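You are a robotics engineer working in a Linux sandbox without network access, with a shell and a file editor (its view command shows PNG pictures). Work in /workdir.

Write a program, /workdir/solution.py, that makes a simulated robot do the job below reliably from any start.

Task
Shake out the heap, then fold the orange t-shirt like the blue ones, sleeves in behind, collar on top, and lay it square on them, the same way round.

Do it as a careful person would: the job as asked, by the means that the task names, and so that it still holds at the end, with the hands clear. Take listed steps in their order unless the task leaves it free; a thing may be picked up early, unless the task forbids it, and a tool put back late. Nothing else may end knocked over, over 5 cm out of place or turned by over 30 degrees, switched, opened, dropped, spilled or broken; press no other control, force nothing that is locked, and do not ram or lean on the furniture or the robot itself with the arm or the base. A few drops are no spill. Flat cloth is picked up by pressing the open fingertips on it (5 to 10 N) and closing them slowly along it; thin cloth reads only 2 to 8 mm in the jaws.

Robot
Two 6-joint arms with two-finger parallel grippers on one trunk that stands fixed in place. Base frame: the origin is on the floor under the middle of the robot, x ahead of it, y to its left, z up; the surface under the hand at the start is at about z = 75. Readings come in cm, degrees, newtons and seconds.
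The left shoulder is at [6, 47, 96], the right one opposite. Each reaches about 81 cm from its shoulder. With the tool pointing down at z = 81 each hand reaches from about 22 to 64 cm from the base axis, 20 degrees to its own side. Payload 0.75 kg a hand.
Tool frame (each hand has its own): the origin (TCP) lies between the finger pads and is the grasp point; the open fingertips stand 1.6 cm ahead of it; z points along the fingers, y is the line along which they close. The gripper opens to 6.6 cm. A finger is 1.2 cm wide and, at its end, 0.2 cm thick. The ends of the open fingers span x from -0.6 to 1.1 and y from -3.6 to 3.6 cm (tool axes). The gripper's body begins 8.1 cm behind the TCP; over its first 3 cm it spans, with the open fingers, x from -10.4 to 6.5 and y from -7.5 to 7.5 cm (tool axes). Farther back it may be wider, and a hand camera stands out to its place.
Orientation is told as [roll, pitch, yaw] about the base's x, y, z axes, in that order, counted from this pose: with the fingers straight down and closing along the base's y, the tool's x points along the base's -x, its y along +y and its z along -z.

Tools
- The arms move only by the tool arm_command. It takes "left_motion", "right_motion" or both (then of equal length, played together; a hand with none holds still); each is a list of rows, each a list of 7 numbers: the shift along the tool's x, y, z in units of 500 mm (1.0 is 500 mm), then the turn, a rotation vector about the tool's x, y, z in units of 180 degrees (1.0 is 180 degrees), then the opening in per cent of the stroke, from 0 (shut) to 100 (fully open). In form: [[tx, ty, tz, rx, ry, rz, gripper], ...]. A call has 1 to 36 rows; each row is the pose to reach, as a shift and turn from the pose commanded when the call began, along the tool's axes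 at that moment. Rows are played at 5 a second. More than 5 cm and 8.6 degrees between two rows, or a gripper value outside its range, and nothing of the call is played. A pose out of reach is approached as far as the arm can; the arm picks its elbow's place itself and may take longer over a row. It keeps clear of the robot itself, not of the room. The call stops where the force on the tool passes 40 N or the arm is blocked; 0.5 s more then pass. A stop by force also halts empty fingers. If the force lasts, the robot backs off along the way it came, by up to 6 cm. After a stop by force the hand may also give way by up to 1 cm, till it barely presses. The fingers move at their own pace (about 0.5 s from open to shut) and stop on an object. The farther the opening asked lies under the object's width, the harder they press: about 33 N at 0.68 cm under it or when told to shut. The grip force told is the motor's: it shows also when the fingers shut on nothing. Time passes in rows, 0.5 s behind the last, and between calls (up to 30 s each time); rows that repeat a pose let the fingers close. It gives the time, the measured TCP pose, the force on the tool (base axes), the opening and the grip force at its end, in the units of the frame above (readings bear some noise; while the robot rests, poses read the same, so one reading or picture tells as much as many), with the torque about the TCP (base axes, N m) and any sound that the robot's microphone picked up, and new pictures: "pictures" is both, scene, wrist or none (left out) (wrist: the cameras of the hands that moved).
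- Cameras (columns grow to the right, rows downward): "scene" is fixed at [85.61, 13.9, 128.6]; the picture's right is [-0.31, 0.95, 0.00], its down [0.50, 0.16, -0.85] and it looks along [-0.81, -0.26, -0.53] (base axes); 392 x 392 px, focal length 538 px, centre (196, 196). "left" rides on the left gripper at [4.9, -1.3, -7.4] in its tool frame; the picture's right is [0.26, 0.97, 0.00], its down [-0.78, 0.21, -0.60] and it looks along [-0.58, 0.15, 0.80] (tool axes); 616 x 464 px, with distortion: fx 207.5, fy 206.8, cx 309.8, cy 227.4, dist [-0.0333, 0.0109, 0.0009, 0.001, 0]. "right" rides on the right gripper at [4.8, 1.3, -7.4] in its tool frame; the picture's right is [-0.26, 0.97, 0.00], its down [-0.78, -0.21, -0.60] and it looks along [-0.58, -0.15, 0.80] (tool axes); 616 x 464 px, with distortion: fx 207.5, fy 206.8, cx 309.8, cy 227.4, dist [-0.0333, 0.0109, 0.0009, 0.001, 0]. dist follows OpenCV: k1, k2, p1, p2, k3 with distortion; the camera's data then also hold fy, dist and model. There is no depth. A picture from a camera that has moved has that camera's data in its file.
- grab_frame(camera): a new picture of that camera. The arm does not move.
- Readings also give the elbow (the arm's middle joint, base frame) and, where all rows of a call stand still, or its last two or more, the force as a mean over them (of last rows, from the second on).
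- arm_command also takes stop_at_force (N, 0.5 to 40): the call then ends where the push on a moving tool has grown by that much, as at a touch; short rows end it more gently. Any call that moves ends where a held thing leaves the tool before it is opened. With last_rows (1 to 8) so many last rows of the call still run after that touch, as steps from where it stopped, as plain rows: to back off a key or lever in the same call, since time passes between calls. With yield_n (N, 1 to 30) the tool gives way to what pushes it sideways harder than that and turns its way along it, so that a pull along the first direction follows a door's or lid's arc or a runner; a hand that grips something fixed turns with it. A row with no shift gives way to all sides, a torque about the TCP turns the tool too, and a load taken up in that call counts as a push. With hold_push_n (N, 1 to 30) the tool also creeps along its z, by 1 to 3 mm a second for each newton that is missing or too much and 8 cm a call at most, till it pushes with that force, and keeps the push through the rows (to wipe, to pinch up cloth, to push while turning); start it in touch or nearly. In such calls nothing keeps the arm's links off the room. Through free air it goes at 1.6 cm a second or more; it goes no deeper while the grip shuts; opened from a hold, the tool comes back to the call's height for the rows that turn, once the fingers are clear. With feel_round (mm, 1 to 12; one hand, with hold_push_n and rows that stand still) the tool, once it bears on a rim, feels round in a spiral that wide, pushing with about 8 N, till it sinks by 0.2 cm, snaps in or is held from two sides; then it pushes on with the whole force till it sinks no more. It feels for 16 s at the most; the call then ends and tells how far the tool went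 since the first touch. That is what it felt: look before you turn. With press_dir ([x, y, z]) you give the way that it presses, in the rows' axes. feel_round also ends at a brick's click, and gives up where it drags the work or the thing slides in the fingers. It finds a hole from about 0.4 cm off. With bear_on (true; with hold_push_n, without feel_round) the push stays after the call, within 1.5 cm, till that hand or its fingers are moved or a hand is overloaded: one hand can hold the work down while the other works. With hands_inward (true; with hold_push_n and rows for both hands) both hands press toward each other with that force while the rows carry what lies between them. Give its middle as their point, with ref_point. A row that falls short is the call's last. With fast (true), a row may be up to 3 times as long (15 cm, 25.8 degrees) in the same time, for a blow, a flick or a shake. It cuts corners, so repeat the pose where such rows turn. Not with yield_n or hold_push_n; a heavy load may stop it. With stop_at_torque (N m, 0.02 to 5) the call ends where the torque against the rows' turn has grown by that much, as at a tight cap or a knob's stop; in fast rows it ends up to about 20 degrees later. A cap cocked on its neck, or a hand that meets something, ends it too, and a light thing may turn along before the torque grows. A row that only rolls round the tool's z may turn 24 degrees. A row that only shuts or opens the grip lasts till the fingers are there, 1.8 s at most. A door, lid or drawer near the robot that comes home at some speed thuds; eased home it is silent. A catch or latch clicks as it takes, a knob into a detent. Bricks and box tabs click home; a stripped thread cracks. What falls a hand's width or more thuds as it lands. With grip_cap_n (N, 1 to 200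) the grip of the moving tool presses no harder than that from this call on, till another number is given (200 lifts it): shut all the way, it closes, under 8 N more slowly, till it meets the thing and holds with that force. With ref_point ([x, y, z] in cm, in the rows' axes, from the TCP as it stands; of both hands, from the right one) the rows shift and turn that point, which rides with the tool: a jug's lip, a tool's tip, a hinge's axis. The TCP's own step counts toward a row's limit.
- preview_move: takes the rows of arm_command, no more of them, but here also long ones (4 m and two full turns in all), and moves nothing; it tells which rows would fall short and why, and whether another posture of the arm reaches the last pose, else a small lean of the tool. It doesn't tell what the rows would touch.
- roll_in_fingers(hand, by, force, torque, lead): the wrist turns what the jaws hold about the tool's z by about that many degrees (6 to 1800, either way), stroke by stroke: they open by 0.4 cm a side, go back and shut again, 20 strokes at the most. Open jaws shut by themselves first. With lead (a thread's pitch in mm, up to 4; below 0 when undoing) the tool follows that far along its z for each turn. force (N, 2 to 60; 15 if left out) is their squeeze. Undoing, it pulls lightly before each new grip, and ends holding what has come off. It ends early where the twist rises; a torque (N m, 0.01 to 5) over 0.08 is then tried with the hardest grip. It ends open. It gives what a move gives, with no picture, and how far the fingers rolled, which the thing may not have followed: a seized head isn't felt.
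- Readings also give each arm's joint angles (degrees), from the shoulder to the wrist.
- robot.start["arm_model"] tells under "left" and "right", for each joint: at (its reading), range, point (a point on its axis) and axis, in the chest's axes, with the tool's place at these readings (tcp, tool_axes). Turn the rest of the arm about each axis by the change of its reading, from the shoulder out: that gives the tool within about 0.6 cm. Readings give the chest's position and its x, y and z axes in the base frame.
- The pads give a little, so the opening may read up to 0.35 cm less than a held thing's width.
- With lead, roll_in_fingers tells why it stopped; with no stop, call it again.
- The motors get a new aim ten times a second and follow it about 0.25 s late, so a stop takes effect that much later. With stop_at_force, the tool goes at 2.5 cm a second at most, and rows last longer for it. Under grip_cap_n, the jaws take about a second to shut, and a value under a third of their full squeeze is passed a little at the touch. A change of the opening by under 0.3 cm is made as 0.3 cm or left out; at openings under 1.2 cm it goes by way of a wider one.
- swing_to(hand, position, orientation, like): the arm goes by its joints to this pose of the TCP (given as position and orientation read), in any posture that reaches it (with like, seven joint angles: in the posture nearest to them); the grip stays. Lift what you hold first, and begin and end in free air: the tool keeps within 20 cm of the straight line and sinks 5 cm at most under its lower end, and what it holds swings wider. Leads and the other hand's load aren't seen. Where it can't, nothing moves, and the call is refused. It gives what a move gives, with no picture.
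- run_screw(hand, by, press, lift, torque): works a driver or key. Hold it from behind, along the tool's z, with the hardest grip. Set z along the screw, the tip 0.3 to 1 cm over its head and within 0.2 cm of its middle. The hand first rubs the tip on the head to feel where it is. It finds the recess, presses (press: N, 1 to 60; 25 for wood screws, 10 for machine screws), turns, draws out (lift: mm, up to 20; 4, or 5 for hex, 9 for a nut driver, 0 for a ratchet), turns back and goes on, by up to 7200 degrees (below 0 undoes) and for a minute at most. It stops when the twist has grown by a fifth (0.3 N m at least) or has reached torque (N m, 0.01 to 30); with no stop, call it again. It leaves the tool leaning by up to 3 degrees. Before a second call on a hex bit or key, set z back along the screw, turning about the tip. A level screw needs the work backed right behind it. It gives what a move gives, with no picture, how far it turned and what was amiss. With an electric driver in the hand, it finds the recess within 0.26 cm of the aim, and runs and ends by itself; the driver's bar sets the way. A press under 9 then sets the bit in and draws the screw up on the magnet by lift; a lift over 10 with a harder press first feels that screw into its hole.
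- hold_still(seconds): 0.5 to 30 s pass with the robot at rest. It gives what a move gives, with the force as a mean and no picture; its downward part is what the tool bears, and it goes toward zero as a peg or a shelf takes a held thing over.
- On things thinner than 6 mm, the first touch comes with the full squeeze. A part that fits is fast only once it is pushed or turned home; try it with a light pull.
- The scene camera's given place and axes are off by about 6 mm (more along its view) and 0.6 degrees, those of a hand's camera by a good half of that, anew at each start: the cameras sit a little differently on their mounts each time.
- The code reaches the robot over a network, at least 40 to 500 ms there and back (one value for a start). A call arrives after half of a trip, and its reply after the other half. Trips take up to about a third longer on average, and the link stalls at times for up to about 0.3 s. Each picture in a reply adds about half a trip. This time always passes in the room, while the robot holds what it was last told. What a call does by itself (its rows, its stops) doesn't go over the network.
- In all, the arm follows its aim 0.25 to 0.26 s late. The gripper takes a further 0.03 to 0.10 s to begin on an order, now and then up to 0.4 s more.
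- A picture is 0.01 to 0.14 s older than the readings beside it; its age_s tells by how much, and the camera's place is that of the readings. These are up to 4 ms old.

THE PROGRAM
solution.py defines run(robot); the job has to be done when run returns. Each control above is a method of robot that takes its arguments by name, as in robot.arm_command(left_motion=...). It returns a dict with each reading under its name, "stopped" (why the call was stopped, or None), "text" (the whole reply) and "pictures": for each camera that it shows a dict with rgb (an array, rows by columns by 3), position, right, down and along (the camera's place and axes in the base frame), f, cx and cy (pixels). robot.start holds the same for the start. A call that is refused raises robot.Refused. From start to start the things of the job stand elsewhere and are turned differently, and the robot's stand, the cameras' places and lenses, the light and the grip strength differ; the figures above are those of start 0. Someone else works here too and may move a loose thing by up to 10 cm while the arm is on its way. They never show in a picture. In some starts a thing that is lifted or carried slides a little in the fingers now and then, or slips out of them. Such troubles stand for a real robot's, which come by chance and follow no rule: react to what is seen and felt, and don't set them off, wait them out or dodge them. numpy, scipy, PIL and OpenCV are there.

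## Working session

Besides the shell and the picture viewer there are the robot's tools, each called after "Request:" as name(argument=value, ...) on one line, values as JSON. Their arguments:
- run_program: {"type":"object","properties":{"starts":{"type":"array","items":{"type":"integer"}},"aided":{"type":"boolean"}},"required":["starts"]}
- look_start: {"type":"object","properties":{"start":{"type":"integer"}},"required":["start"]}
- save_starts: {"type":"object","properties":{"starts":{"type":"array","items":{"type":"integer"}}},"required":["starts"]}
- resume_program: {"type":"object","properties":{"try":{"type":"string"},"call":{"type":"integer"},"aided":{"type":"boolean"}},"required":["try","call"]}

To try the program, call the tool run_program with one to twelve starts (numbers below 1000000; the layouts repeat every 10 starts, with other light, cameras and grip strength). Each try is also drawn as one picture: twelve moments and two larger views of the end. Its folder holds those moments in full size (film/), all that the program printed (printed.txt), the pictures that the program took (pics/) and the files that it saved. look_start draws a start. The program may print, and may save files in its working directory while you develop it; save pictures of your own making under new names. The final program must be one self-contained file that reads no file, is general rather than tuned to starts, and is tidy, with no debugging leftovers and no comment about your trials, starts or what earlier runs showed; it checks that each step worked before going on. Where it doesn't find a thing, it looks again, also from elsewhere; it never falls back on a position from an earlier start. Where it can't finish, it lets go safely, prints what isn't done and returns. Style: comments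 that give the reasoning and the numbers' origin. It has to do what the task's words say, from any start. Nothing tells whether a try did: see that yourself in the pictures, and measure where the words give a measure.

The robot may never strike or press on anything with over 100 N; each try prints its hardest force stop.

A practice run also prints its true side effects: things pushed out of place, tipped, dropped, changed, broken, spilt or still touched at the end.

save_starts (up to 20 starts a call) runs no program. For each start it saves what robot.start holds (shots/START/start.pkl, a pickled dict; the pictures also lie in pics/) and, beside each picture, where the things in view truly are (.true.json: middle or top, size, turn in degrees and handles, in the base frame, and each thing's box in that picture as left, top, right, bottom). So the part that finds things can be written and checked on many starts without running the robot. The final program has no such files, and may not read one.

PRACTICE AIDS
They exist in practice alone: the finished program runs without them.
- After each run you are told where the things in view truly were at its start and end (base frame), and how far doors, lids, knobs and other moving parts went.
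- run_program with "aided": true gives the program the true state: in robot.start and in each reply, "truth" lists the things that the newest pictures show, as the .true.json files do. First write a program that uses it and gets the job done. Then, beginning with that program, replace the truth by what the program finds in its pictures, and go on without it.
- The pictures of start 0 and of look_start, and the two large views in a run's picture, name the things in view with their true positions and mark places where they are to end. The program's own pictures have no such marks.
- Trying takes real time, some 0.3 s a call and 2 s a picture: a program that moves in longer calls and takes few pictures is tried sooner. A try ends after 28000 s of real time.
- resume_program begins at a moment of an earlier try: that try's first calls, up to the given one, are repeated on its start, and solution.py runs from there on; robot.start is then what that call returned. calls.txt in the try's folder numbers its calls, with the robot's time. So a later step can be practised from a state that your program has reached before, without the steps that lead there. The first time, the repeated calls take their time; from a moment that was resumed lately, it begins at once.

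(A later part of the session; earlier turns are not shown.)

```bash
mkdir -p /workdir/dev && cd /workdir && cat > dev/viz.py <<'E'
import cv2, numpy as np, json, pickle, glob, os
def project(cam,P):
    P=np.asarray(P,float); d=P-np.asarray(cam['position'])
    x=d@np.asarray(cam['right']); y=d@np.asarray(cam['down']); z=d@np.asarray(cam['along'])
    z=np.where(z<0.1,np.nan,z); x=x/z; y=y/z
    if 'dist' in cam:
        k1,k2,p1,p2,k3=cam['dist']; r2=x*x+y*y
        x=np.where(r2>4.5,np.nan,x)
        k=1+k1*r2+k2*r2*r2
        x,y=x*k+2*p1*x*y+p2*(r2+2*x*x), y*k+p1*(r2+2*y*y)+2*p2*x*y
    return np.stack([cam['f']*x+cam['cx'],cam.get('fy',cam['f'])*y+cam['cy']],-1)
def ortho(cam,img,z=75,xr=(10,85),yr=(-65,55),s=8):
    xs=np.arange(xr[1],xr[0],-1/s); ys=np.arange(yr[1],yr[0],-1/s)
    X,Y=np.meshgrid(xs,ys,indexing='ij')
    uv=np.nan_to_num(project(cam,np.stack([X,Y,np.full_like(X,z)],-1)),nan=-10).astype(np.float32)
    return cv2.remap(img,uv[...,0],uv[...,1],cv2.INTER_CUBIC)
def grid(o,xr=(10,85),yr=(-65,55),s=8,step=10):
    o=o.copy()
    for x in range(int(np.ceil(xr[0]/step))*step,int(xr[1])+1,step):
        r=int((xr[1]-x)*s); cv2.line(o,(0,r),(o.shape[1],r),(200,200,200),1); cv2.putText(o,str(x),(2,r-2),0,0.4,(255,255,255),1)
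    for y in range(int(np.ceil(yr[0]/step))*step,int(yr[1])+1,step):
        c=int((yr[1]-y)*s); cv2.line(o,(c,0),(c,o.shape[0]),(200,200,200),1); cv2.putText(o,str(y),(c+2,12),0,0.4,(255,255,255),1)
    return o
def load(p):
    return json.load(open(p[:-4]+'.json')), cv2.imread(p)
def sheet(ims,cols,h=None,labels=None):
    if h: ims=[cv2.resize(i,(int(i.shape[1]*h/i.shape[0]),h),interpolation=cv2.INTER_AREA) for i in ims]
    H=max(i.shape[0] for i in ims); W=max(i.shape[1] for i in ims)
    rows=(len(ims)+cols-1)//cols
    o=np.zeros((rows*H,cols*W,3),np.uint8)
    for k,i in enumerate(ims):
        r,c=divmod(k,cols); o[r*H:r*H+i.shape[0],c*W:c*W+i.shape[1]]=i
        if labels: cv2.putText(o,str(labels[k]),(c*W+3,r*H+14),0,0.5,(0,255,255),1)
    return o
E
python3 - <<'E'
import sys; sys.path.insert(0,'/workdir/dev')
from viz import *
ims=[]
for s,c in ((0,'right'),(0,'left'),(5,'right'),(4,'scene')):
    cam,img=load(f'/workdir/shots/{s}/pics/000_{c}.png')
    ims.append(grid(ortho(cam,img,s=7),s=7))
cv2.imwrite('/workdir/pics/a.png',sheet(ims,2))
E
```

```text
(no output)
```

View /workdir/pics/a.png

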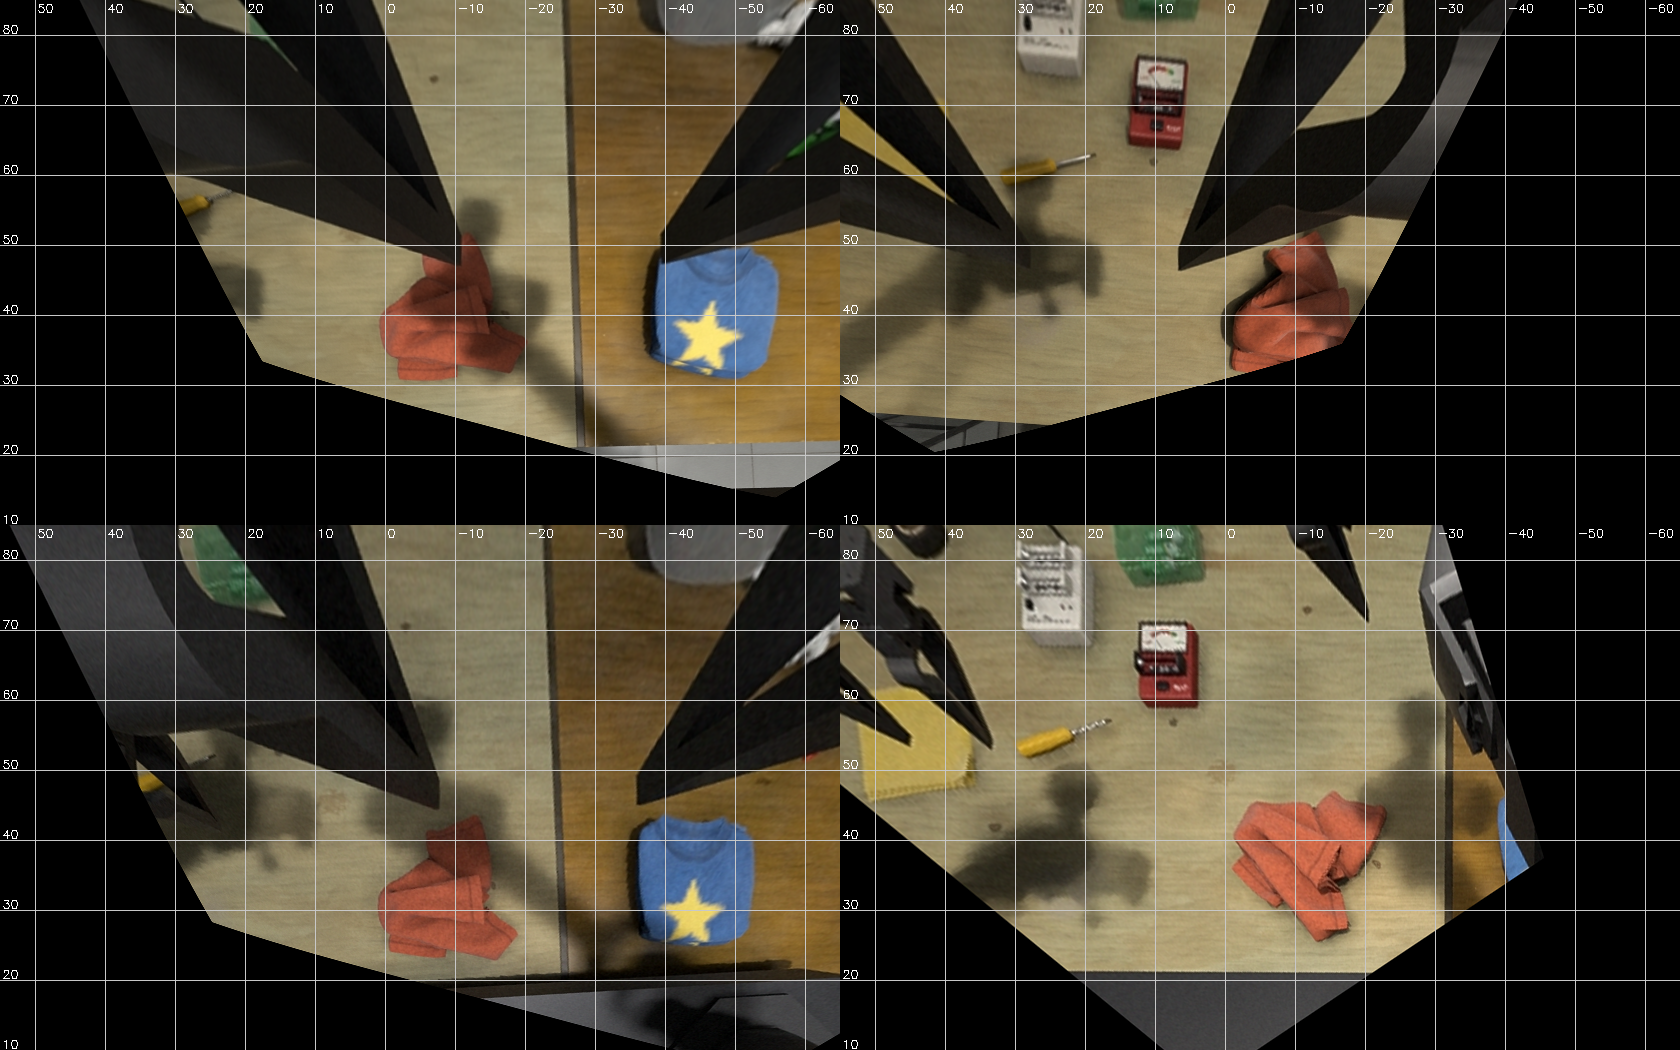

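```bash
cd /workdir && cat > dev/lib0.py <<'E'
import numpy as np, cv2, pickle, time
from scipy.spatial.transform import Rotation as Rot, Slerp
R0=np.diag([-1.,1.,-1.])
def rpy(r=0,p=0,y=0): return Rot.from_euler('xyz',[r,p,y],degrees=True).as_matrix()@R0
def to_rpy(R): return Rot.from_matrix(R@R0.T).as_euler('xyz',degrees=True)
HANDS=('left','right')
class Bot:
    def __init__(s,robot):
        s.r=robot; s.last=robot.start; s.log=[]; s.n=0
        s.cmd={}
        for h in HANDS:
            s.cmd[h]=[s.pos(h),s.rot(h),100*min(1,s.last[h+'_gripper_width']/6.59)]
    def pos(s,h): return np.array(s.last[h+'_position'],float)
    def rot(s,h): return rpy(*s.last[h+'_orientation'])
    def note(s,tag):
        L=s.last
        print(tag,'t',L['t'],'stop',L['stopped'])
        for h in HANDS:
            print('   ',h,'p',L[h+'_position'],'cmd',np.round(s.cmd[h][0],2),'o',L[h+'_orientation'],'cmd',np.round(to_rpy(s.cmd[h][1]),1),'F',L[h+'_force'],'w',L[h+'_gripper_width'])
        for t in L.get('truth',[]) or []:
            if isinstance(t,dict) and 'orange' in t.get('name',''): print('    TRUTH',{k:v for k,v in t.items() if k not in('name','box')})
    def rows(s,h,path):
        p0,Rc,_=s.cmd[h]
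        return [[*(Rc.T@(p-p0)/50),*(Rot.from_matrix(Rc.T@R).as_rotvec()/np.pi),float(np.clip(g,0,100))] for p,R,g in path]
    def play(s,paths,pictures='none',**kw):
        n=len(next(iter(paths.values())))
        for i in range(0,n,36):
            a={h+'_motion':[[float(v) for v in r] for r in s.rows(h,p[i:i+36])] for h,p in paths.items()}
            s.last=s.r.arm_command(**a,pictures=pictures if i+36>=n else 'none',**kw)
            for h,p in paths.items(): s.cmd[h]=list(p[i:i+36][-1])
            if s.last['stopped']:
                for h in paths: s.cmd[h][0]=s.pos(h); s.cmd[h][1]=s.rot(h)
                break
        return s.last
    def seg(s,a,b,n):
        sl=Slerp([0,1],Rot.from_matrix([a[1],b[1]]))
        return [(a[0]+(b[0]-a[0])*t,sl(t).as_matrix(),a[2]+(b[2]-a[2])*t) for t in np.arange(1,n+1)/n]
    def go(s,step=4.0,turn=8.0,hold=0,pictures='none',opts={},**tg):
        ways={}
        for h,t in tg.items():
            t=t if isinstance(t,list) else [t]
            cur=s.cmd[h]; w=[cur]
            for q in t:
                q=tuple(q)+(None,)*(3-len(q))
                cur=(np.array(q[0],float) if q[0] is not None else cur[0],q[1] if q[1] is not None else cur[1],q[2] if q[2] is not None else cur[2]); w.append(cur)
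            ways[h]=w
        paths={h:[] for h in ways}
        for k in range(len(next(iter(ways.values())))-1):
            n=max(max(np.linalg.norm(w[k+1][0]-w[k][0])/step,np.degrees(Rot.from_matrix(w[k][1].T@w[k+1][1]).magnitude())/turn) for w in ways.values())
            n=max(1,int(np.ceil(n)))
            for h,w in ways.items(): paths[h]+=s.seg(w[k],w[k+1],n)
        for h in paths: paths[h]+=[paths[h][-1]]*hold
        return s.play(paths,pictures,**opts)
    def snap(s,cam,tag=''):
        r=s.r.grab_frame(camera=cam)
        p=r['pictures'][cam]
        s.log.append(dict(tag=tag,cam=cam,pic=p,truth=r.get('truth'),read={k:v for k,v in s.last.items() if k not in('pictures','truth','arm_model')}))
        return r
    def save(s): pickle.dump(s.log,open('log.pkl','wb'))
E
cat > dev/e1.py <<'E'
def run(robot):
    b=Bot(robot); t0=time.time()
    b.note('start')
    for h in HANDS: b.cmd[h][1]=rpy()
    b.go(left=([35,30,110],rpy(0,0,0)),right=([45,-10,112],rpy(0,35,0)),hold=2); b.note('v1')
    print(b.last['text'])
    r=b.snap('right','v1'); print(r.keys()); print(r['text'])
    b.go(right=([40,-10,95],rpy(0,25,0)),hold=2); b.note('v2'); b.snap('right','v2')
    b.go(right=([42,-44,95],rpy(0,25,0)),hold=2); b.note('v3'); b.snap('right','v3')
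    b.go(left=([45,0,110],rpy(0,35,0)),hold=2); b.note('v4'); b.snap('left','v4')
    b.go(left=([42,-8,92],rpy(0,0,0)),hold=2); b.note('v5'); b.snap('left','v5')
    b.go(left=([38,20,85],rpy(0,0,0)),hold=2); b.note('v6'); b.snap('left','v6')
    b.go(left=([38,20,80],rpy(0,0,0)),hold=2); b.note('v7')
    for z in (78.5,78,77.5,77,76.5,76,75.5,75):
        b.go(left=([38,20,z],),hold=2); b.note('z%.1f'%z)
    b.snap('left','touch')
    b.go(left=([38,20,75],None,0),hold=4); b.note('shut')
    b.snap('left','touch shut')
    b.go(left=([38,20,90],None,0),hold=2); b.note('up')
    b.snap('left','shut')
    b.save()
    print('real',time.time()-t0)
E
cat dev/lib0.py dev/e1.py > solution.py
```

```text
(no output)
```

Request:
run_program(starts=[0], aided=true)

```text
start 0: the program ran to its end; ended at 26 s after 26 calls; force stops 4, the hardest at 57 N; side effects: none; picture: runs/003_start0/film.png
truly, at the start (base frame, cm): orange t-shirt middle [41.2, -8.8, 77.1], its own corners (two of the hem, then the upper outer ends) [[38.5, -18.5, 75.2], [42.6, -15.2, 77.1], [52.8, -12.7, 75.3], [34.2, -1.7, 75.1]], the middle of its top edge [50.3, -8.3, 75.8], 27% lying open; screwdriver middle [59.2, 26.3, 75.8], turned -70.0 degrees; test button middle [65.0, 12.0, 77.0], slid to -0.0 (shut 0.0, open 0.3); folded blue t-shirt middle [42.1, -44.4, 78.0], turned -102.0 degrees; battery tester middle [69.0, 12.0, 76.5], turned -90.0 degrees; folded blue t-shirt middle [41.6, -46.0, 76.0], turned -105.0 degrees; charger switch middle [75.0, 29.4, 77.9], slid to 0.0 (shut 0.0, open 1.4); duster middle [59.0, 48.0, 75.3], its own corners [[50.4, 54.5, 75.1], [50.4, 53.9, 75.3], [50.8, 54.0, 75.4], [51.2, 54.3, 75.6]], 27% lying open
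truly, at the end (base frame, cm): orange t-shirt middle [41.2, -8.8, 77.1], its own corners (two of the hem, then the upper outer ends) [[38.5, -18.5, 75.2], [42.6, -15.2, 77.1], [52.8, -12.7, 75.3], [34.2, -1.7, 75.1]], the middle of its top edge [50.3, -8.3, 75.8], 27% lying open; folded blue t-shirt middle [42.1, -44.4, 78.0], turned -102.0 degrees; folded blue t-shirt middle [41.6, -46.0, 76.0], turned -105.0 degrees; artificial plant middle [63.3, -61.6, 78.1], turned -129.0 degrees; battery tester middle [69.0, 12.0, 76.5], turned -90.0 degrees; plush flower middle [64.2, -74.9, 76.8]; duster middle [59.0, 48.0, 75.3], its own corners [[50.4, 54.5, 75.1], [50.4, 53.9, 75.3], [50.8, 54.0, 75.4], [51.2, 54.3, 75.6]], 27% lying open; plush puppy middle [78.9, -61.9, 76.8]; striped plush pig middle [73.4, -75.1, 77.6]
truly, parts that move: test button slides from 0 (shut) to 3 (open) mm: -0 at the start, -0 to -0 on the way, -0 at the end; charger switch slides from 0 (shut) to 14 (open) mm: 0 at the start, 0 to 0 on the way, 0 at the end; tester spring slides from 0 (shut) to 3 (open) mm: -0 at the start, -0 to -0 on the way, -0 at the end; green box lid turns from 0 (shut) to 115 (open) degrees: -0 at the start, -0 to -0 on the way, -0 at the end
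 0.7] cmd [  1.5 -21.9   0.7] F [-2.4, -0.2, 5.4] w 6.59
    right p [42.75, -49.57, 90.95] cmd [ 42. -44.  95.] o [0.2, 7.4, -0.1] cmd [ 0. 25.  0.] F [0.0, 0.4, -0.2] w 6.59
    TRUTH {'centre': [41.2, -8.8, 77.1], 'corners': [[53.7, -12.0, 75.4], [40.9, -0.6, 77.7], [33.1, -2.1, 76.0], [37.7, -19.8, 76.4]], 'top_z': 81.2, 'own_corners': [[38.5, -18.5, 75.2], [42.6, -15.2, 77.1], [52.8, -12.7, 75.3], [34.2, -1.7, 75.1]], 'lies_open': 0.27, 'neck': [50.3, -8.3, 75.8]}
z75.0 t 23.4 stop stopped in row 3 (left hand): the force on the tool passed its limit at 46 N (the readings are from after the stop); the commanded pose is now the measured one
    left p [38.11, 20.41, 76.84] cmd [38.11 20.41 76.84] o [1.9, -22.8, 1.3] cmd [  1.9 -22.8   1.3] F [-2.7, -0.2, 3.9] w 6.59
    right p [42.75, -49.57, 90.95] cmd [ 42. -44.  95.] o [0.1, 7.4, -0.1] cmd [ 0. 25.  0.] F [0.6, 0.3, 0.8] w 6.59
    TRUTH {'centre': [41.2, -8.8, 77.1], 'corners': [[53.7, -12.0, 75.4], [40.9, -0.6, 77.7], [33.1, -2.1, 76.0], [37.7, -19.8, 76.4]], 'top_z': 81.2, 'own_corners': [[38.5, -18.5, 75.2], [42.6, -15.2, 77.1], [52.8, -12.7, 75.3], [34.2, -1.7, 75.1]], 'lies_open': 0.27, 'neck': [50.3, -8.3, 75.8]}
shut t 24.4 stop stopped in row 3 (left hand): the force on the tool passed its limit at 40 N (the readings are from after the stop); the commanded pose is now the measured one
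    left p [38.19, 20.68, 76.82] cmd [38.19 20.68 76.82] o [2.3, -23.2, 2.2] cmd [  2.3 -23.2   2.2] F [0.0, 1.0, -0.1] w 0.4
    right p [42.75, -49.57, 90.96] cmd [ 42. -44.  95.] o [0.1, 7.4, -0.1] cmd [ 0. 25.  0.] F [-0.1, 0.1, -0.4] w 6.59
    TRUTH {'centre': [41.2, -8.8, 77.1], 'corners': [[53.7, -12.0, 75.4], [40.9, -0.6, 77.7], [33.1, -2.1, 76.0], [37.7, -19.8, 76.4]], 'top_z': 81.2, 'own_corners': [[38.5, -18.5, 75.2], [42.6, -15.2, 77.1], [52.8, -12.7, 75.3], [34.2, -1.7, 75.1]], 'lies_open': 0.27, 'neck': [50.3, -8.3, 75.8]}
up t 26.3 stop None
    left p [37.98, 20.69, 89.16] cmd [38. 20. 90.] o [3.2, -22.5, 2.4] cmd [  2.3 -23.2   2.2] F [-0.8, 0.2, -2.7] w 0.0
    right p [42.75, -49.56, 90.96] cmd [ 42. -44.  95.] o [0.1, 7.4, -0.1] cmd [ 0. 25.  0.] F [-0.2, 0.5, -1.0] w 6.59
    TRUTH {'centre': [41.2, -8.8, 77.1], 'corners': [[53.7, -12.0, 75.4], [40.9, -0.6, 77.7], [33.1, -2.1, 76.0], [37.7, -19.8, 76.4]], 'top_z': 81.2, 'own_corners': [[38.5, -18.5, 75.2], [42.6, -15.2, 77.1], [52.8, -12.7, 75.3], [34.2, -1.7, 75.1]], 'lies_open': 0.27, 'neck': [50.3, -8.3, 75.8]}
real 29.118979454040527
```

```bash
cd /workdir; ls -R runs/003_start0 | head -60; grep -v TRUTH runs/003_start0/printed.txt | cut -c1-250; cat runs/003_start0/calls.txt | cut -c1-200
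```

```text
runs/003_start0:
calls.txt
film
film.png
log.pkl
pics
printed.txt
solution.py

runs/003_start0/film:
00_0s.png
01_0s.png
02_6s.png
03_6s.png
04_13s.png
05_13s.png
06_18s.png
07_18s.png
08_23s.png
09_23s.png
10_26s.png
11_26s.png

runs/003_start0/pics:
000_left.json
000_left.png
000_right.json
000_right.png
000_scene.json
000_scene.png
002_right.json
002_right.png
004_right.json
004_right.png
007_right.json
007_right.png
009_left.json
009_left.png
011_left.json
011_left.png
014_left.json
014_left.png
026_left.json
026_left.png
028_left.json
028_left.png
030_left.json
030_left.png
start t 0.0 stop None
    left p [39.15, 14.53, 97.33] cmd [39.15 14.53 97.33] o [0.9, 0.9, -0.2] cmd [ 0.9  0.9 -0.2] F [0.1, -0.1, 1.1] w 6.59
    right p [36.34, -20.65, 105.0] cmd [ 36.34 -20.65 105.  ] o [-0.8, 0.8, 0.2] cmd [-0.8  0.8  0.2] F [0.1, 0.8, 0.0] w 6.59
v1 t 1.2 stop None
    left p [37.21, 21.8, 103.5] cmd [ 35.  30. 110.] o [0.8, 1.0, -0.1] cmd [0. 0. 0.] F [4.5, -4.9, 1.8] w 6.59
    right p [40.19, -15.6, 108.29] cmd [ 45. -10. 112.] o [-0.6, 16.4, 0.5] cmd [ 0. 35.  0.] F [-7.7, -6.2, -4.6] w 6.59
t: 1.2
left_position: [37.21, 21.8, 103.5]
left_orientation: [0.8, 1.0, -0.1]
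left_force: [4.5, -4.9, 1.8]
left_torque: [-0.05, 0.02, 0.03]
left_gripper_width: 6.59
left_grip_force: 0.1
left_joint angles: [38.9, 9.1, 0.0, 83.2, 0.0, 89.1, 38.7]
left_elbow: [14.29, 40.3, 124.7]
right_position: [40.19, -15.6, 108.29]
right_orientation: [-0.6, 16.4, 0.5]
right_force: [-7.7, -6.2, -4.6]
right_torque: [-0.03, -0.09, 0.06]
right_gripper_width: 6.59
right_grip_force: 0.1
right_joint angles: [38.5, 38.0, 0.0, 29.7, 11.7, 125.3, 43.5]
right_elbow: [24.11, -32.6, 116.01]
right hand out of reach, approached as far as the arm can: row 3 (row 3: joint 5 at its end (1 is at the shoulder); short by 0.7 cm and 2.0 degrees)
left joints allow a turn about the tool's z of: [210.0, -130.0]
right joints allow a turn about the tool's z of: [130.0, -210.0]
chest position: [0.0, 0.01, 96.0]
chest axes: [[1.0, 0.0, 0.0], [0.0, 1.0, 0.0], [0.0, 0.0, 1.0]]
dict_keys(['stopped', 'text', 'taken', 'truth', 'pictures'])
taken
v2 t 3.2 stop None
    left p [37.16, 21.88, 103.48] cmd [ 35.  30. 110.] o [0.9, 1.1, -0.2] cmd [0. 0. 0.] F [5.2, -3.0, 1.1] w 6.59
    right p [41.22, -15.98, 90.61] cmd [ 40. -10.  95.] o [-0.5, 6.9, -0.5] cmd [ 0. 25.  0.] F [2.5, 1.6, 2.0] w 6.59
v3 t 6.1 stop None
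    left p [37.14, 21.91, 103.49] cmd [ 35.  30. 110.] o [1.0, 1.2, -0.2] cmd [0. 0. 0.] F [3.3, -4.2, 0.6] w 6.59
    right p [42.77, -49.54, 90.85] cmd [ 42. -44.  95.] o [0.2, 7.4, -0.1] cmd [ 0. 25.  0.] F [2.3, 0.4, -0.7] w 6.59
v4 t 7.7 stop None
    left p [41.27, 10.95, 103.76] cmd [ 45.   0. 110.] o [0.8, 14.0, 0.4] cmd [ 0. 35.  0.] F [-4.0, 4.2, -2.7] w 6.59
    right p [42.77, -49.56, 90.87] cmd [ 42. -44.  95.] o [0.2, 7.4, -0.1] cmd [ 0. 25.  0.] F [2.3, -0.1, -1.6] w 6.59
v5 t 9.9 stop None
    left p [44.85, 3.01, 86.21] cmd [42. -8. 92.] o [0.6, -20.9, -0.4] cmd [0. 0. 0.] F [0.8, -0.1, 2.5] w 6.59
    right p [42.77, -49.56, 90.88] cmd [ 42. -44.  95.] o [0.2, 7.4, -0.1] cmd [ 0. 25.  0.] F [2.2, 0.5, -2.0] w 6.59
v6 t 12.5 stop None
    left p [43.36, 30.78, 77.69] cmd [38. 20. 85.] o [0.7, -20.3, -0.3] cmd [0. 0. 0.] F [4.2, -2.8, -3.1] w 6.59
    right p [42.77, -49.57, 90.9] cmd [ 42. -44.  95.] o [0.2, 7.3, -0.1] cmd [ 0. 25.  0.] F [3.4, 0.2, -1.6] w 6.59
v7 t 13.7 stop stopped in row 3 (left hand): the force on the tool passed its limit at 57 N (the readings are from after the stop); the commanded pose is now the measured one
    left p [43.79, 30.75, 76.89] cmd [43.79 30.75 76.89] o [0.7, -21.1, 0.6] cmd [  0.7 -21.1   0.6] F [-2.7, -0.5, 7.5] w 6.59
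    right p [42.76, -49.58, 90.94] cmd [ 42. -44.  95.] o [0.2, 7.3, -0.1] cmd [ 0. 25.  0.] F [-0.1, -1.1, 0.2] w 6.59
z78.5 t 15.4 stop None
    left p [37.89, 20.68, 78.02] cmd [38.  20.  78.5] o [1.5, -21.0, -0.3] cmd [  0.7 -21.1   0.6] F [-0.5, 1.7, -1.5] w 6.59
    right p [42.75, -49.57, 90.94] cmd [ 42. -44.  95.] o [0.2, 7.3, -0.1] cmd [ 0. 25.  0.] F [-0.4, 0.1, -0.9] w 6.59
z78.0 t 16.6 stop None
    left p [38.0, 20.5, 78.07] cmd [38. 20. 78.] o [1.0, -21.2, 0.4] cmd [  0.7 -21.1   0.6] F [-2.1, 3.3, 0.9] w 6.59
    right p [42.76, -49.57, 90.94] cmd [ 42. -44.  95.] o [0.2, 7.3, -0.1] cmd [ 0. 25.  0.] F [-0.6, 0.3, -0.9] w 6.59
z77.5 t 17.7 stop None
    left p [38.05, 20.48, 77.56] cmd [38.  20.  77.5] o [1.0, -21.1, 0.3] cmd [  0.7 -21.1   0.6] F [-2.9, 2.6, 2.1] w 6.59
    right p [42.76, -49.57, 90.95] cmd [ 42. -44.  95.] o [0.2, 7.4, -0.1] cmd [ 0. 25.  0.] F [-0.3, -0.5, -0.6] w 6.59
z77.0 t 18.9 stop None
    left p [38.04, 20.44, 77.03] cmd [38. 20. 77.] o [1.0, -21.1, 0.3] cmd [  0.7 -21.1   0.6] F [-2.6, 3.5, 2.0] w 6.59
    right p [42.75, -49.57, 90.95] cmd [ 42. -44.  95.] o [0.2, 7.4, -0.1] cmd [ 0. 25.  0.] F [0.0, -0.5, -0.3] w 6.59
z76.5 t 20.0 stop None
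    left p [38.09, 20.45, 76.86] cmd [38.  20.  76.5] o [1.0, -21.3, 0.5] cmd [  0.7 -21.1   0.6] F [-7.7, 4.7, 12.0] w 6.59
    right p [42.75, -49.57, 90.95] cmd [ 42. -44.  95.] o [0.2, 7.4, -0.1] cmd [ 0. 25.  0.] F [-0.7, 0.0, -0.4] w 6.59
z76.0 t 21.2 stop None
    left p [38.11, 20.44, 76.84] cmd [38. 20. 76.] o [1.2, -21.6, 0.6] cmd [  0.7 -21.1   0.6] F [-11.5, 8.2, 23.1] w 6.59
    right p [42.75, -49.57, 90.95] cmd [ 42. -44.  95.] o [0.2, 7.4, -0.1] cmd [ 0. 25.  0.] F [0.0, -1.0, -0.4] w 6.59
z75.5 t 22.3 stop stopped in row 3 (left hand): the force on the tool passed its limit at 40 N (the readings are from after the stop); the commanded pose is now the measured one
    left p [38.08, 20.43, 76.85] cmd [38.08 20.43 76.85] o [1.5, -21.9, 0.7] cmd [  1.5 -21.9   0.7] F [-2.4, -0.2, 5.4] w 6.59
    right p [42.75, -49.57, 90.95] cmd [ 42. -44.  95.] o [0.2, 7.4, -0.1] cmd [ 0. 25.  0.] F [0.0, 0.4, -0.2] w 6.59
z75.0 t 23.4 stop stopped in row 3 (left hand): the force on the tool passed its limit at 46 N (the readings are from after the stop); the commanded pose is now the measured one
    left p [38.11, 20.41, 76.84] cmd [38.11 20.41 76.84] o [1.9, -22.8, 1.3] cmd [  1.9 -22.8   1.3] F [-2.7, -0.2, 3.9] w 6.59
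    right p [42.75, -49.57, 90.95] cmd [ 42. -44.  95.] o [0.1, 7.4, -0.1] cmd [ 0. 25.  0.] F [0.6, 0.3, 0.8] w 6.59
shut t 24.4 stop stopped in row 3 (left hand): the force on the tool passed its limit at 40 N (the readings are from after the stop); the commanded pose is now the measured one
    left p [38.19, 20.68, 76.82] cmd [38.19 20.68 76.82] o [2.3, -23.2, 2.2] cmd [  2.3 -23.2   2.2] F [0.0, 1.0, -0.1] w 0.4
    right p [42.75, -49.57, 90.96] cmd [ 42. -44.  95.] o [0.1, 7.4, -0.1] cmd [ 0. 25.  0.] F [-0.1, 0.1, -0.4] w 6.59
up t 26.3 stop None
    left p [37.98, 20.69, 89.16] cmd [38. 20. 90.] o [3.2, -22.5, 2.4] cmd [  2.3 -23.2   2.2] F [-0.8, 0.2, -2.7] w 0.0
    right p [42.75, -49.56, 90.96] cmd [ 42. -44.  95.] o [0.1, 7.4, -0.1] cmd [ 0. 25.  0.] F [-0.2, 0.5, -1.0] w 6.59
real 29.118979454040527
1 1.2 s arm_command
2 1.2 s grab_frame
3 3.2 s arm_command
4 3.3 s grab_frame
5 6.1 s arm_command
6 6.1 s grab_frame
7 7.7 s arm_command
8 7.8 s grab_frame
9 9.9 s arm_command
10 9.9 s grab_frame
11 12.5 s arm_command
12 12.6 s grab_frame
13 13.7 s arm_command
14 15.4 s arm_command
15 16.6 s arm_command
16 17.7 s arm_command
17 18.9 s arm_command
18 20.0 s arm_command
19 21.2 s arm_command
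20 22.3 s arm_command
21 23.4 s arm_command
22 23.4 s grab_frame
23 24.4 s arm_command
24 24.5 s grab_frame
25 26.3 s arm_command
26 26.3 s grab_frame
```

View /workdir/runs/003_start0/film.png

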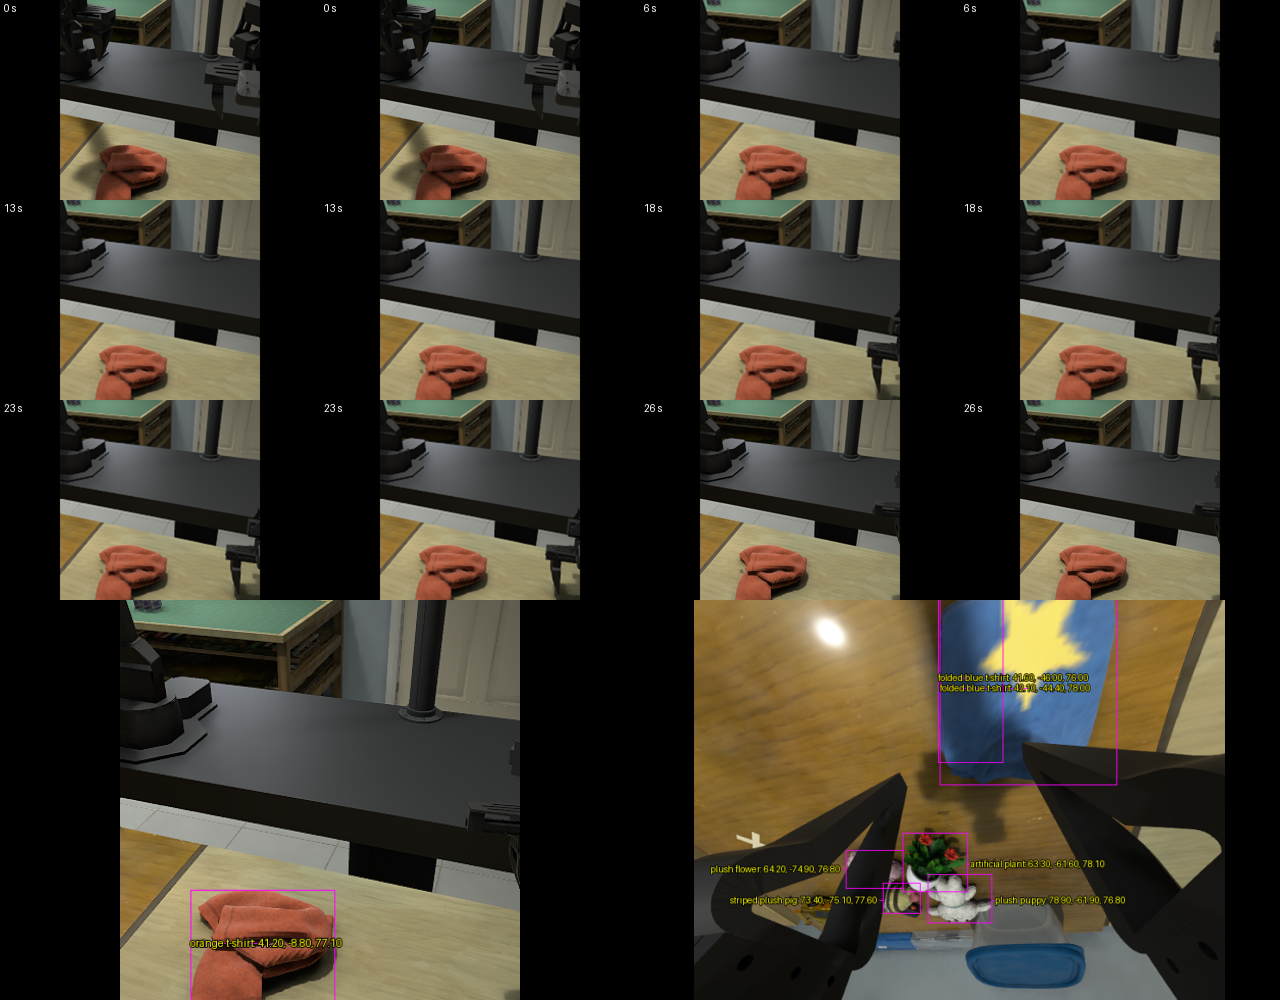

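```bash
cd /workdir && cat > dev/kin.py <<'E'
class Kin:
    """Six-joint arm from arm_model (product of exponentials)."""
    def __init__(s,m,chest,axes):
        use=[i for i,a in enumerate(m['axis']) if np.linalg.norm(a)>0.5]
        s.use=use
        A=np.array(axes,float).T
        s.q0=np.radians(np.array(m['at'])[use]); s.lim=np.radians(np.array(m['range'])[use])
        s.pt=np.array(m['point'])[use]@A.T+chest; s.ax=np.array(m['axis'])[use]@A.T
        s.ax/=np.linalg.norm(s.ax,axis=1)[:,None]
        s.p0=A@np.array(m['tcp'])+chest; s.R0=Rot.from_matrix(A@np.array(m['tool_axes']).T).as_matrix()
    def fk(s,q):
        R=np.eye(3); t=np.zeros(3); pts=[]; axs=[]
        for i in range(6):
            pts.append(R@s.pt[i]+t); axs.append(R@s.ax[i])
            Ri=cv2.Rodrigues(s.ax[i]*(q[i]-s.q0[i]))[0]
            t=t+R@(s.pt[i]-Ri@s.pt[i]); R=R@Ri
        return R@s.p0+t,R@s.R0,np.array(pts),np.array(axs)
    def ik(s,p,R,q,margin=0.03):
        q=np.array(q,float)
        for it in range(60):
            pp,RR,pts,axs=s.fk(q)
            e=np.r_[p-pp,20*cv2.Rodrigues(R@RR.T)[0].ravel()]
            if np.linalg.norm(e)<0.02: return q
            J=np.vstack([np.cross(axs,pp-pts).T,20*axs.T])
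            d=J.T@np.linalg.solve(J@J.T+0.3*np.eye(6),e)
            q=np.clip(q+d*min(1,0.4/np.abs(d).max()),s.lim[:,0]+margin,s.lim[:,1]-margin)
        return None
E
cat > dev/t1.py <<'E'
exec(open('/workdir/dev/lib0.py').read()); exec(open('/workdir/dev/kin.py').read())
st=pickle.load(open('/workdir/shots/0/start.pkl','rb'))
K={h:Kin(st['arm_model'][h],np.array(st['chest position']),st['chest axes']) for h in HANDS}
if __name__=='__main__':
    log=pickle.load(open('/workdir/runs/003_start0/log.pkl','rb'))
    for l in log:
        h=l['cam']; q=np.radians(np.array(l['read'][h+'_joint angles'])[K[h].use])
        p,R,_,_=K[h].fk(q); print(h,p.round(2),l['read'][h+'_position'],to_rpy(R).round(1),l['read'][h+'_orientation'])
    k=K['right']
    for z in (76.6,90,100,110,120):
        print('z',z,'min outward tilt/10 that reaches (right hand); cols y from 20 to -60')
        for x in range(65,15,-5):
            row=''
            for y in range(20,-65,-5):
                d=np.array([x-6,y+47,0.]); d/=np.linalg.norm(d); ax=np.cross([0,0,1],d)
                ok=[]
                for t in range(-40,91,10):
                    R=Rot.from_rotvec(-ax*np.radians(t)).as_matrix()@rpy()
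                    if k.ik(np.array([x,y,z]),R,k.q0) is not None: ok.append(t)
                row+='%4d'%min(ok) if ok else '   .'
            print(x,row)
E
python3 dev/t1.py
```

```text
right [ 40.18 -15.59 108.21] [40.19, -15.6, 108.29] [-0.7 16.5  0.5] [-0.6, 16.4, 0.5]
right [ 41.21 -16.01  90.6 ] [41.22, -15.98, 90.61] [-0.5  6.9 -0.5] [-0.5, 6.9, -0.5]
right [ 42.79 -49.55  90.92] [42.77, -49.54, 90.85] [ 0.2  7.3 -0.1] [0.2, 7.4, -0.1]
left [ 41.26  11.   103.77] [41.27, 10.95, 103.76] [ 0.8 14.   0.5] [0.8, 14.0, 0.4]
left [44.88  2.99 86.19] [44.85, 3.01, 86.21] [  0.6 -21.   -0.4] [0.6, -20.9, -0.4]
left [43.37 30.75 77.68] [43.36, 30.78, 77.69] [  0.7 -20.3  -0.3] [0.7, -20.3, -0.3]
left [38.08 20.41 76.8 ] [38.11, 20.41, 76.84] [  1.9 -22.8   1.2] [1.9, -22.8, 1.3]
left [38.22 20.75 76.79] [38.19, 20.68, 76.82] [  2.4 -23.2   2.2] [2.3, -23.2, 2.2]
left [37.98 20.64 89.15] [37.98, 20.69, 89.16] [  3.2 -22.5   2.3] [3.2, -22.5, 2.4]
z 76.6 min outward tilt/10 that reaches (right hand); cols y from 20 to -60
65    .   .   .   .   .  50  40  30  20  10  10  10   0   0   0   0  10
60    .   .   .   .  50  30  20  10  10   0   0 -10 -10 -10 -10 -10 -10
55    .   .   .  50  30  20  10   0 -10 -10 -20 -20 -20 -30 -20 -20 -20
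50    .   .  50  30  20  10   0 -10 -20 -20 -30 -40 -40 -40 -40 -40 -30
45    .  60  40  20  10   0 -10 -20 -30 -40 -40 -40 -40 -40 -40 -40 -40
40    .  40  30  10   0 -10 -20 -30 -40 -40 -40 -40 -40 -40 -40 -40 -40
35   60  30  20   0 -10 -20 -30 -40 -40 -40 -40 -40 -40 -40 -40 -40 -40
30   40  30  10   0 -10 -30 -40 -40 -40 -40 -40 -40 -40 -40 -40 -40 -40
25   40  20  10 -10 -20 -30 -40 -40 -40 -40 -40 -40 -40 -40 -40 -40 -40
20   30  20   0 -10 -30 -40 -40 -40 -40 -40 -40 -40 -40 -40 -40 -40 -40
z 90 min outward tilt/10 that reaches (right hand); cols y from 20 to -60
65    .   .   .   .  60  40  40  30  20  20  10  10  10  10  10  10  10
60    .   .  80  50  40  30  20  20  10   0   0 -10 -10 -10 -10 -10 -10
55    .   .  50  40  30  20  10   0   0 -10 -20 -20 -20 -30 -30 -20 -20
50    .  60  40  30  20  10   0 -10 -20 -20 -30 -30 -40 -40 -40 -40 -30
45   70  50  30  20  10   0 -10 -20 -30 -40 -40 -40 -40 -40 -40 -40 -40
40   50  40  30  10   0 -10 -20 -30 -40 -40 -40 -40 -40 -40 -40 -40 -40
35   50  30  20  10 -10 -20 -30 -40 -40 -40 -40 -40 -40 -40 -40 -40 -40
30   40  30  10   0 -10 -30 -40 -40 -40 -40 -40 -40 -40 -40 -40 -40 -40
25   40  20  10 -10 -20 -30 -40 -40 -40 -40 -40 -40 -40 -40 -40 -40 -40
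20   30  20   0 -10 -30 -40 -40 -40 -40 -40 -40 -40 -40 -40 -40 -40 -40
z 100 min outward tilt/10 that reaches (right hand); cols y from 20 to -60
65    .   .   .  80  60  50  40  40  30  20  20  20  20  10  10  20  20
60    .   .  80  60  50  40  30  20  20  10  10   0   0   0   0   0   0
55    .  80  60  50  40  30  20  10  10   0 -10 -10 -10 -10 -10 -10 -10
50    .  60  50  40  30  20  10   0 -10 -10 -20 -20 -20 -20 -20 -20 -20
45   70  50  40  30  20  10   0 -10 -20 -20 -30 -30 -30 -30 -30 -30 -30
40   60  50  30  20  10   0 -10 -20 -30 -30 -30 -40 -40 -40 -40 -40 -40
35   50  40  30  20   0 -10 -20 -30 -30 -40 -40 -40 -40 -40 -40 -40 -40
30   50  30  20  10   0 -20 -20 -30 -40 -40 -40 -40 -40 -40 -40 -40 -40
25   40  30  20   0 -10 -20 -30 -40 -40 -40 -40 -40 -40 -40 -40 -40 -40
20   40  30  10   0 -10 -20 -30 -40 -40 -40 -40 -40 -40 -40 -40 -40 -40
z 110 min outward tilt/10 that reaches (right hand); cols y from 20 to -60
65    .   .   .  90  70  60  60  50  40  40  30  30  30  30  30  30  30
60    .   .  90  70  60  50  40  40  30  30  20  20  20  20  20  20  20
55    .   .  70  60  50  40  30  30  20  10  10  10   0   0   0   0  10
50    .  80  60  50  40  30  20  20  10   0   0 -10 -10 -10 -10 -10   0
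45   80  70  50  40  30  20  10  10   0 -10 -10 -10 -10 -20 -20 -10 -10
40   70  60  50  40  30  20  10   0 -10 -10 -20 -20 -20 -20 -20 -20 -20
35   70  50  40  30  20  10   0 -10 -10 -20 -20 -20 -20 -30 -30 -20 -20
30   60  50  30  20  10   0 -10 -10 -20 -20 -30 -30 -30 -30 -30 -30 -30
25   50  40  30  20  10   0 -10 -20 -20 -30 -30 -30 -30 -30 -30 -30 -30
20   50  40  30  10   0 -10 -10 -20 -20 -30 -30 -30 -30 -30 -30 -30 -30
z 120 min outward tilt/10 that reaches (right hand); cols y from 20 to -60
65    .   .   .   .  90  80  70  60  60  50  50  50  50  50  50  50  50
60    .   .   .  90  80  70  60  50  50  40  40  40  40  30  30  40  40
55    .   .  90  80  70  60  50  40  40  30  30  30  20  20  20  20  30
50    .   .  80  70  60  50  40  40  30  20  20  20  10  10  10  10  20
45    .  80  70  60  50  40  30  30  20  10  10  10  10  10  10  10  10
40   90  70  60  50  40  30  30  20  10  10   0   0   0   0   0   0   0
35   80  70  60  50  40  30  20  10  10   0   0   0   0   0   0   0   0
30   80  60  50  40  30  20  10  10   0   0   0   0   0   0   0   0   0
25   70  60  50  40  30  20  10   0   0   0   0   0   0   0   0   0   0
20   70  60  40  30  20  10  10   0   0   0   0   0   0   0   0   0   0
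```

```bash
cd /workdir && python3 - <<'E'
import sys; sys.path.insert(0,'/workdir/dev')
from viz import *
fs=sorted(glob.glob('runs/003_start0/pics/0*.png'))[3:]
cv2.imwrite('pics/a.png',sheet([cv2.imread(f) for f in fs],3,labels=[f[-14:] for f in fs]))
E
```

```text
(no output)
```

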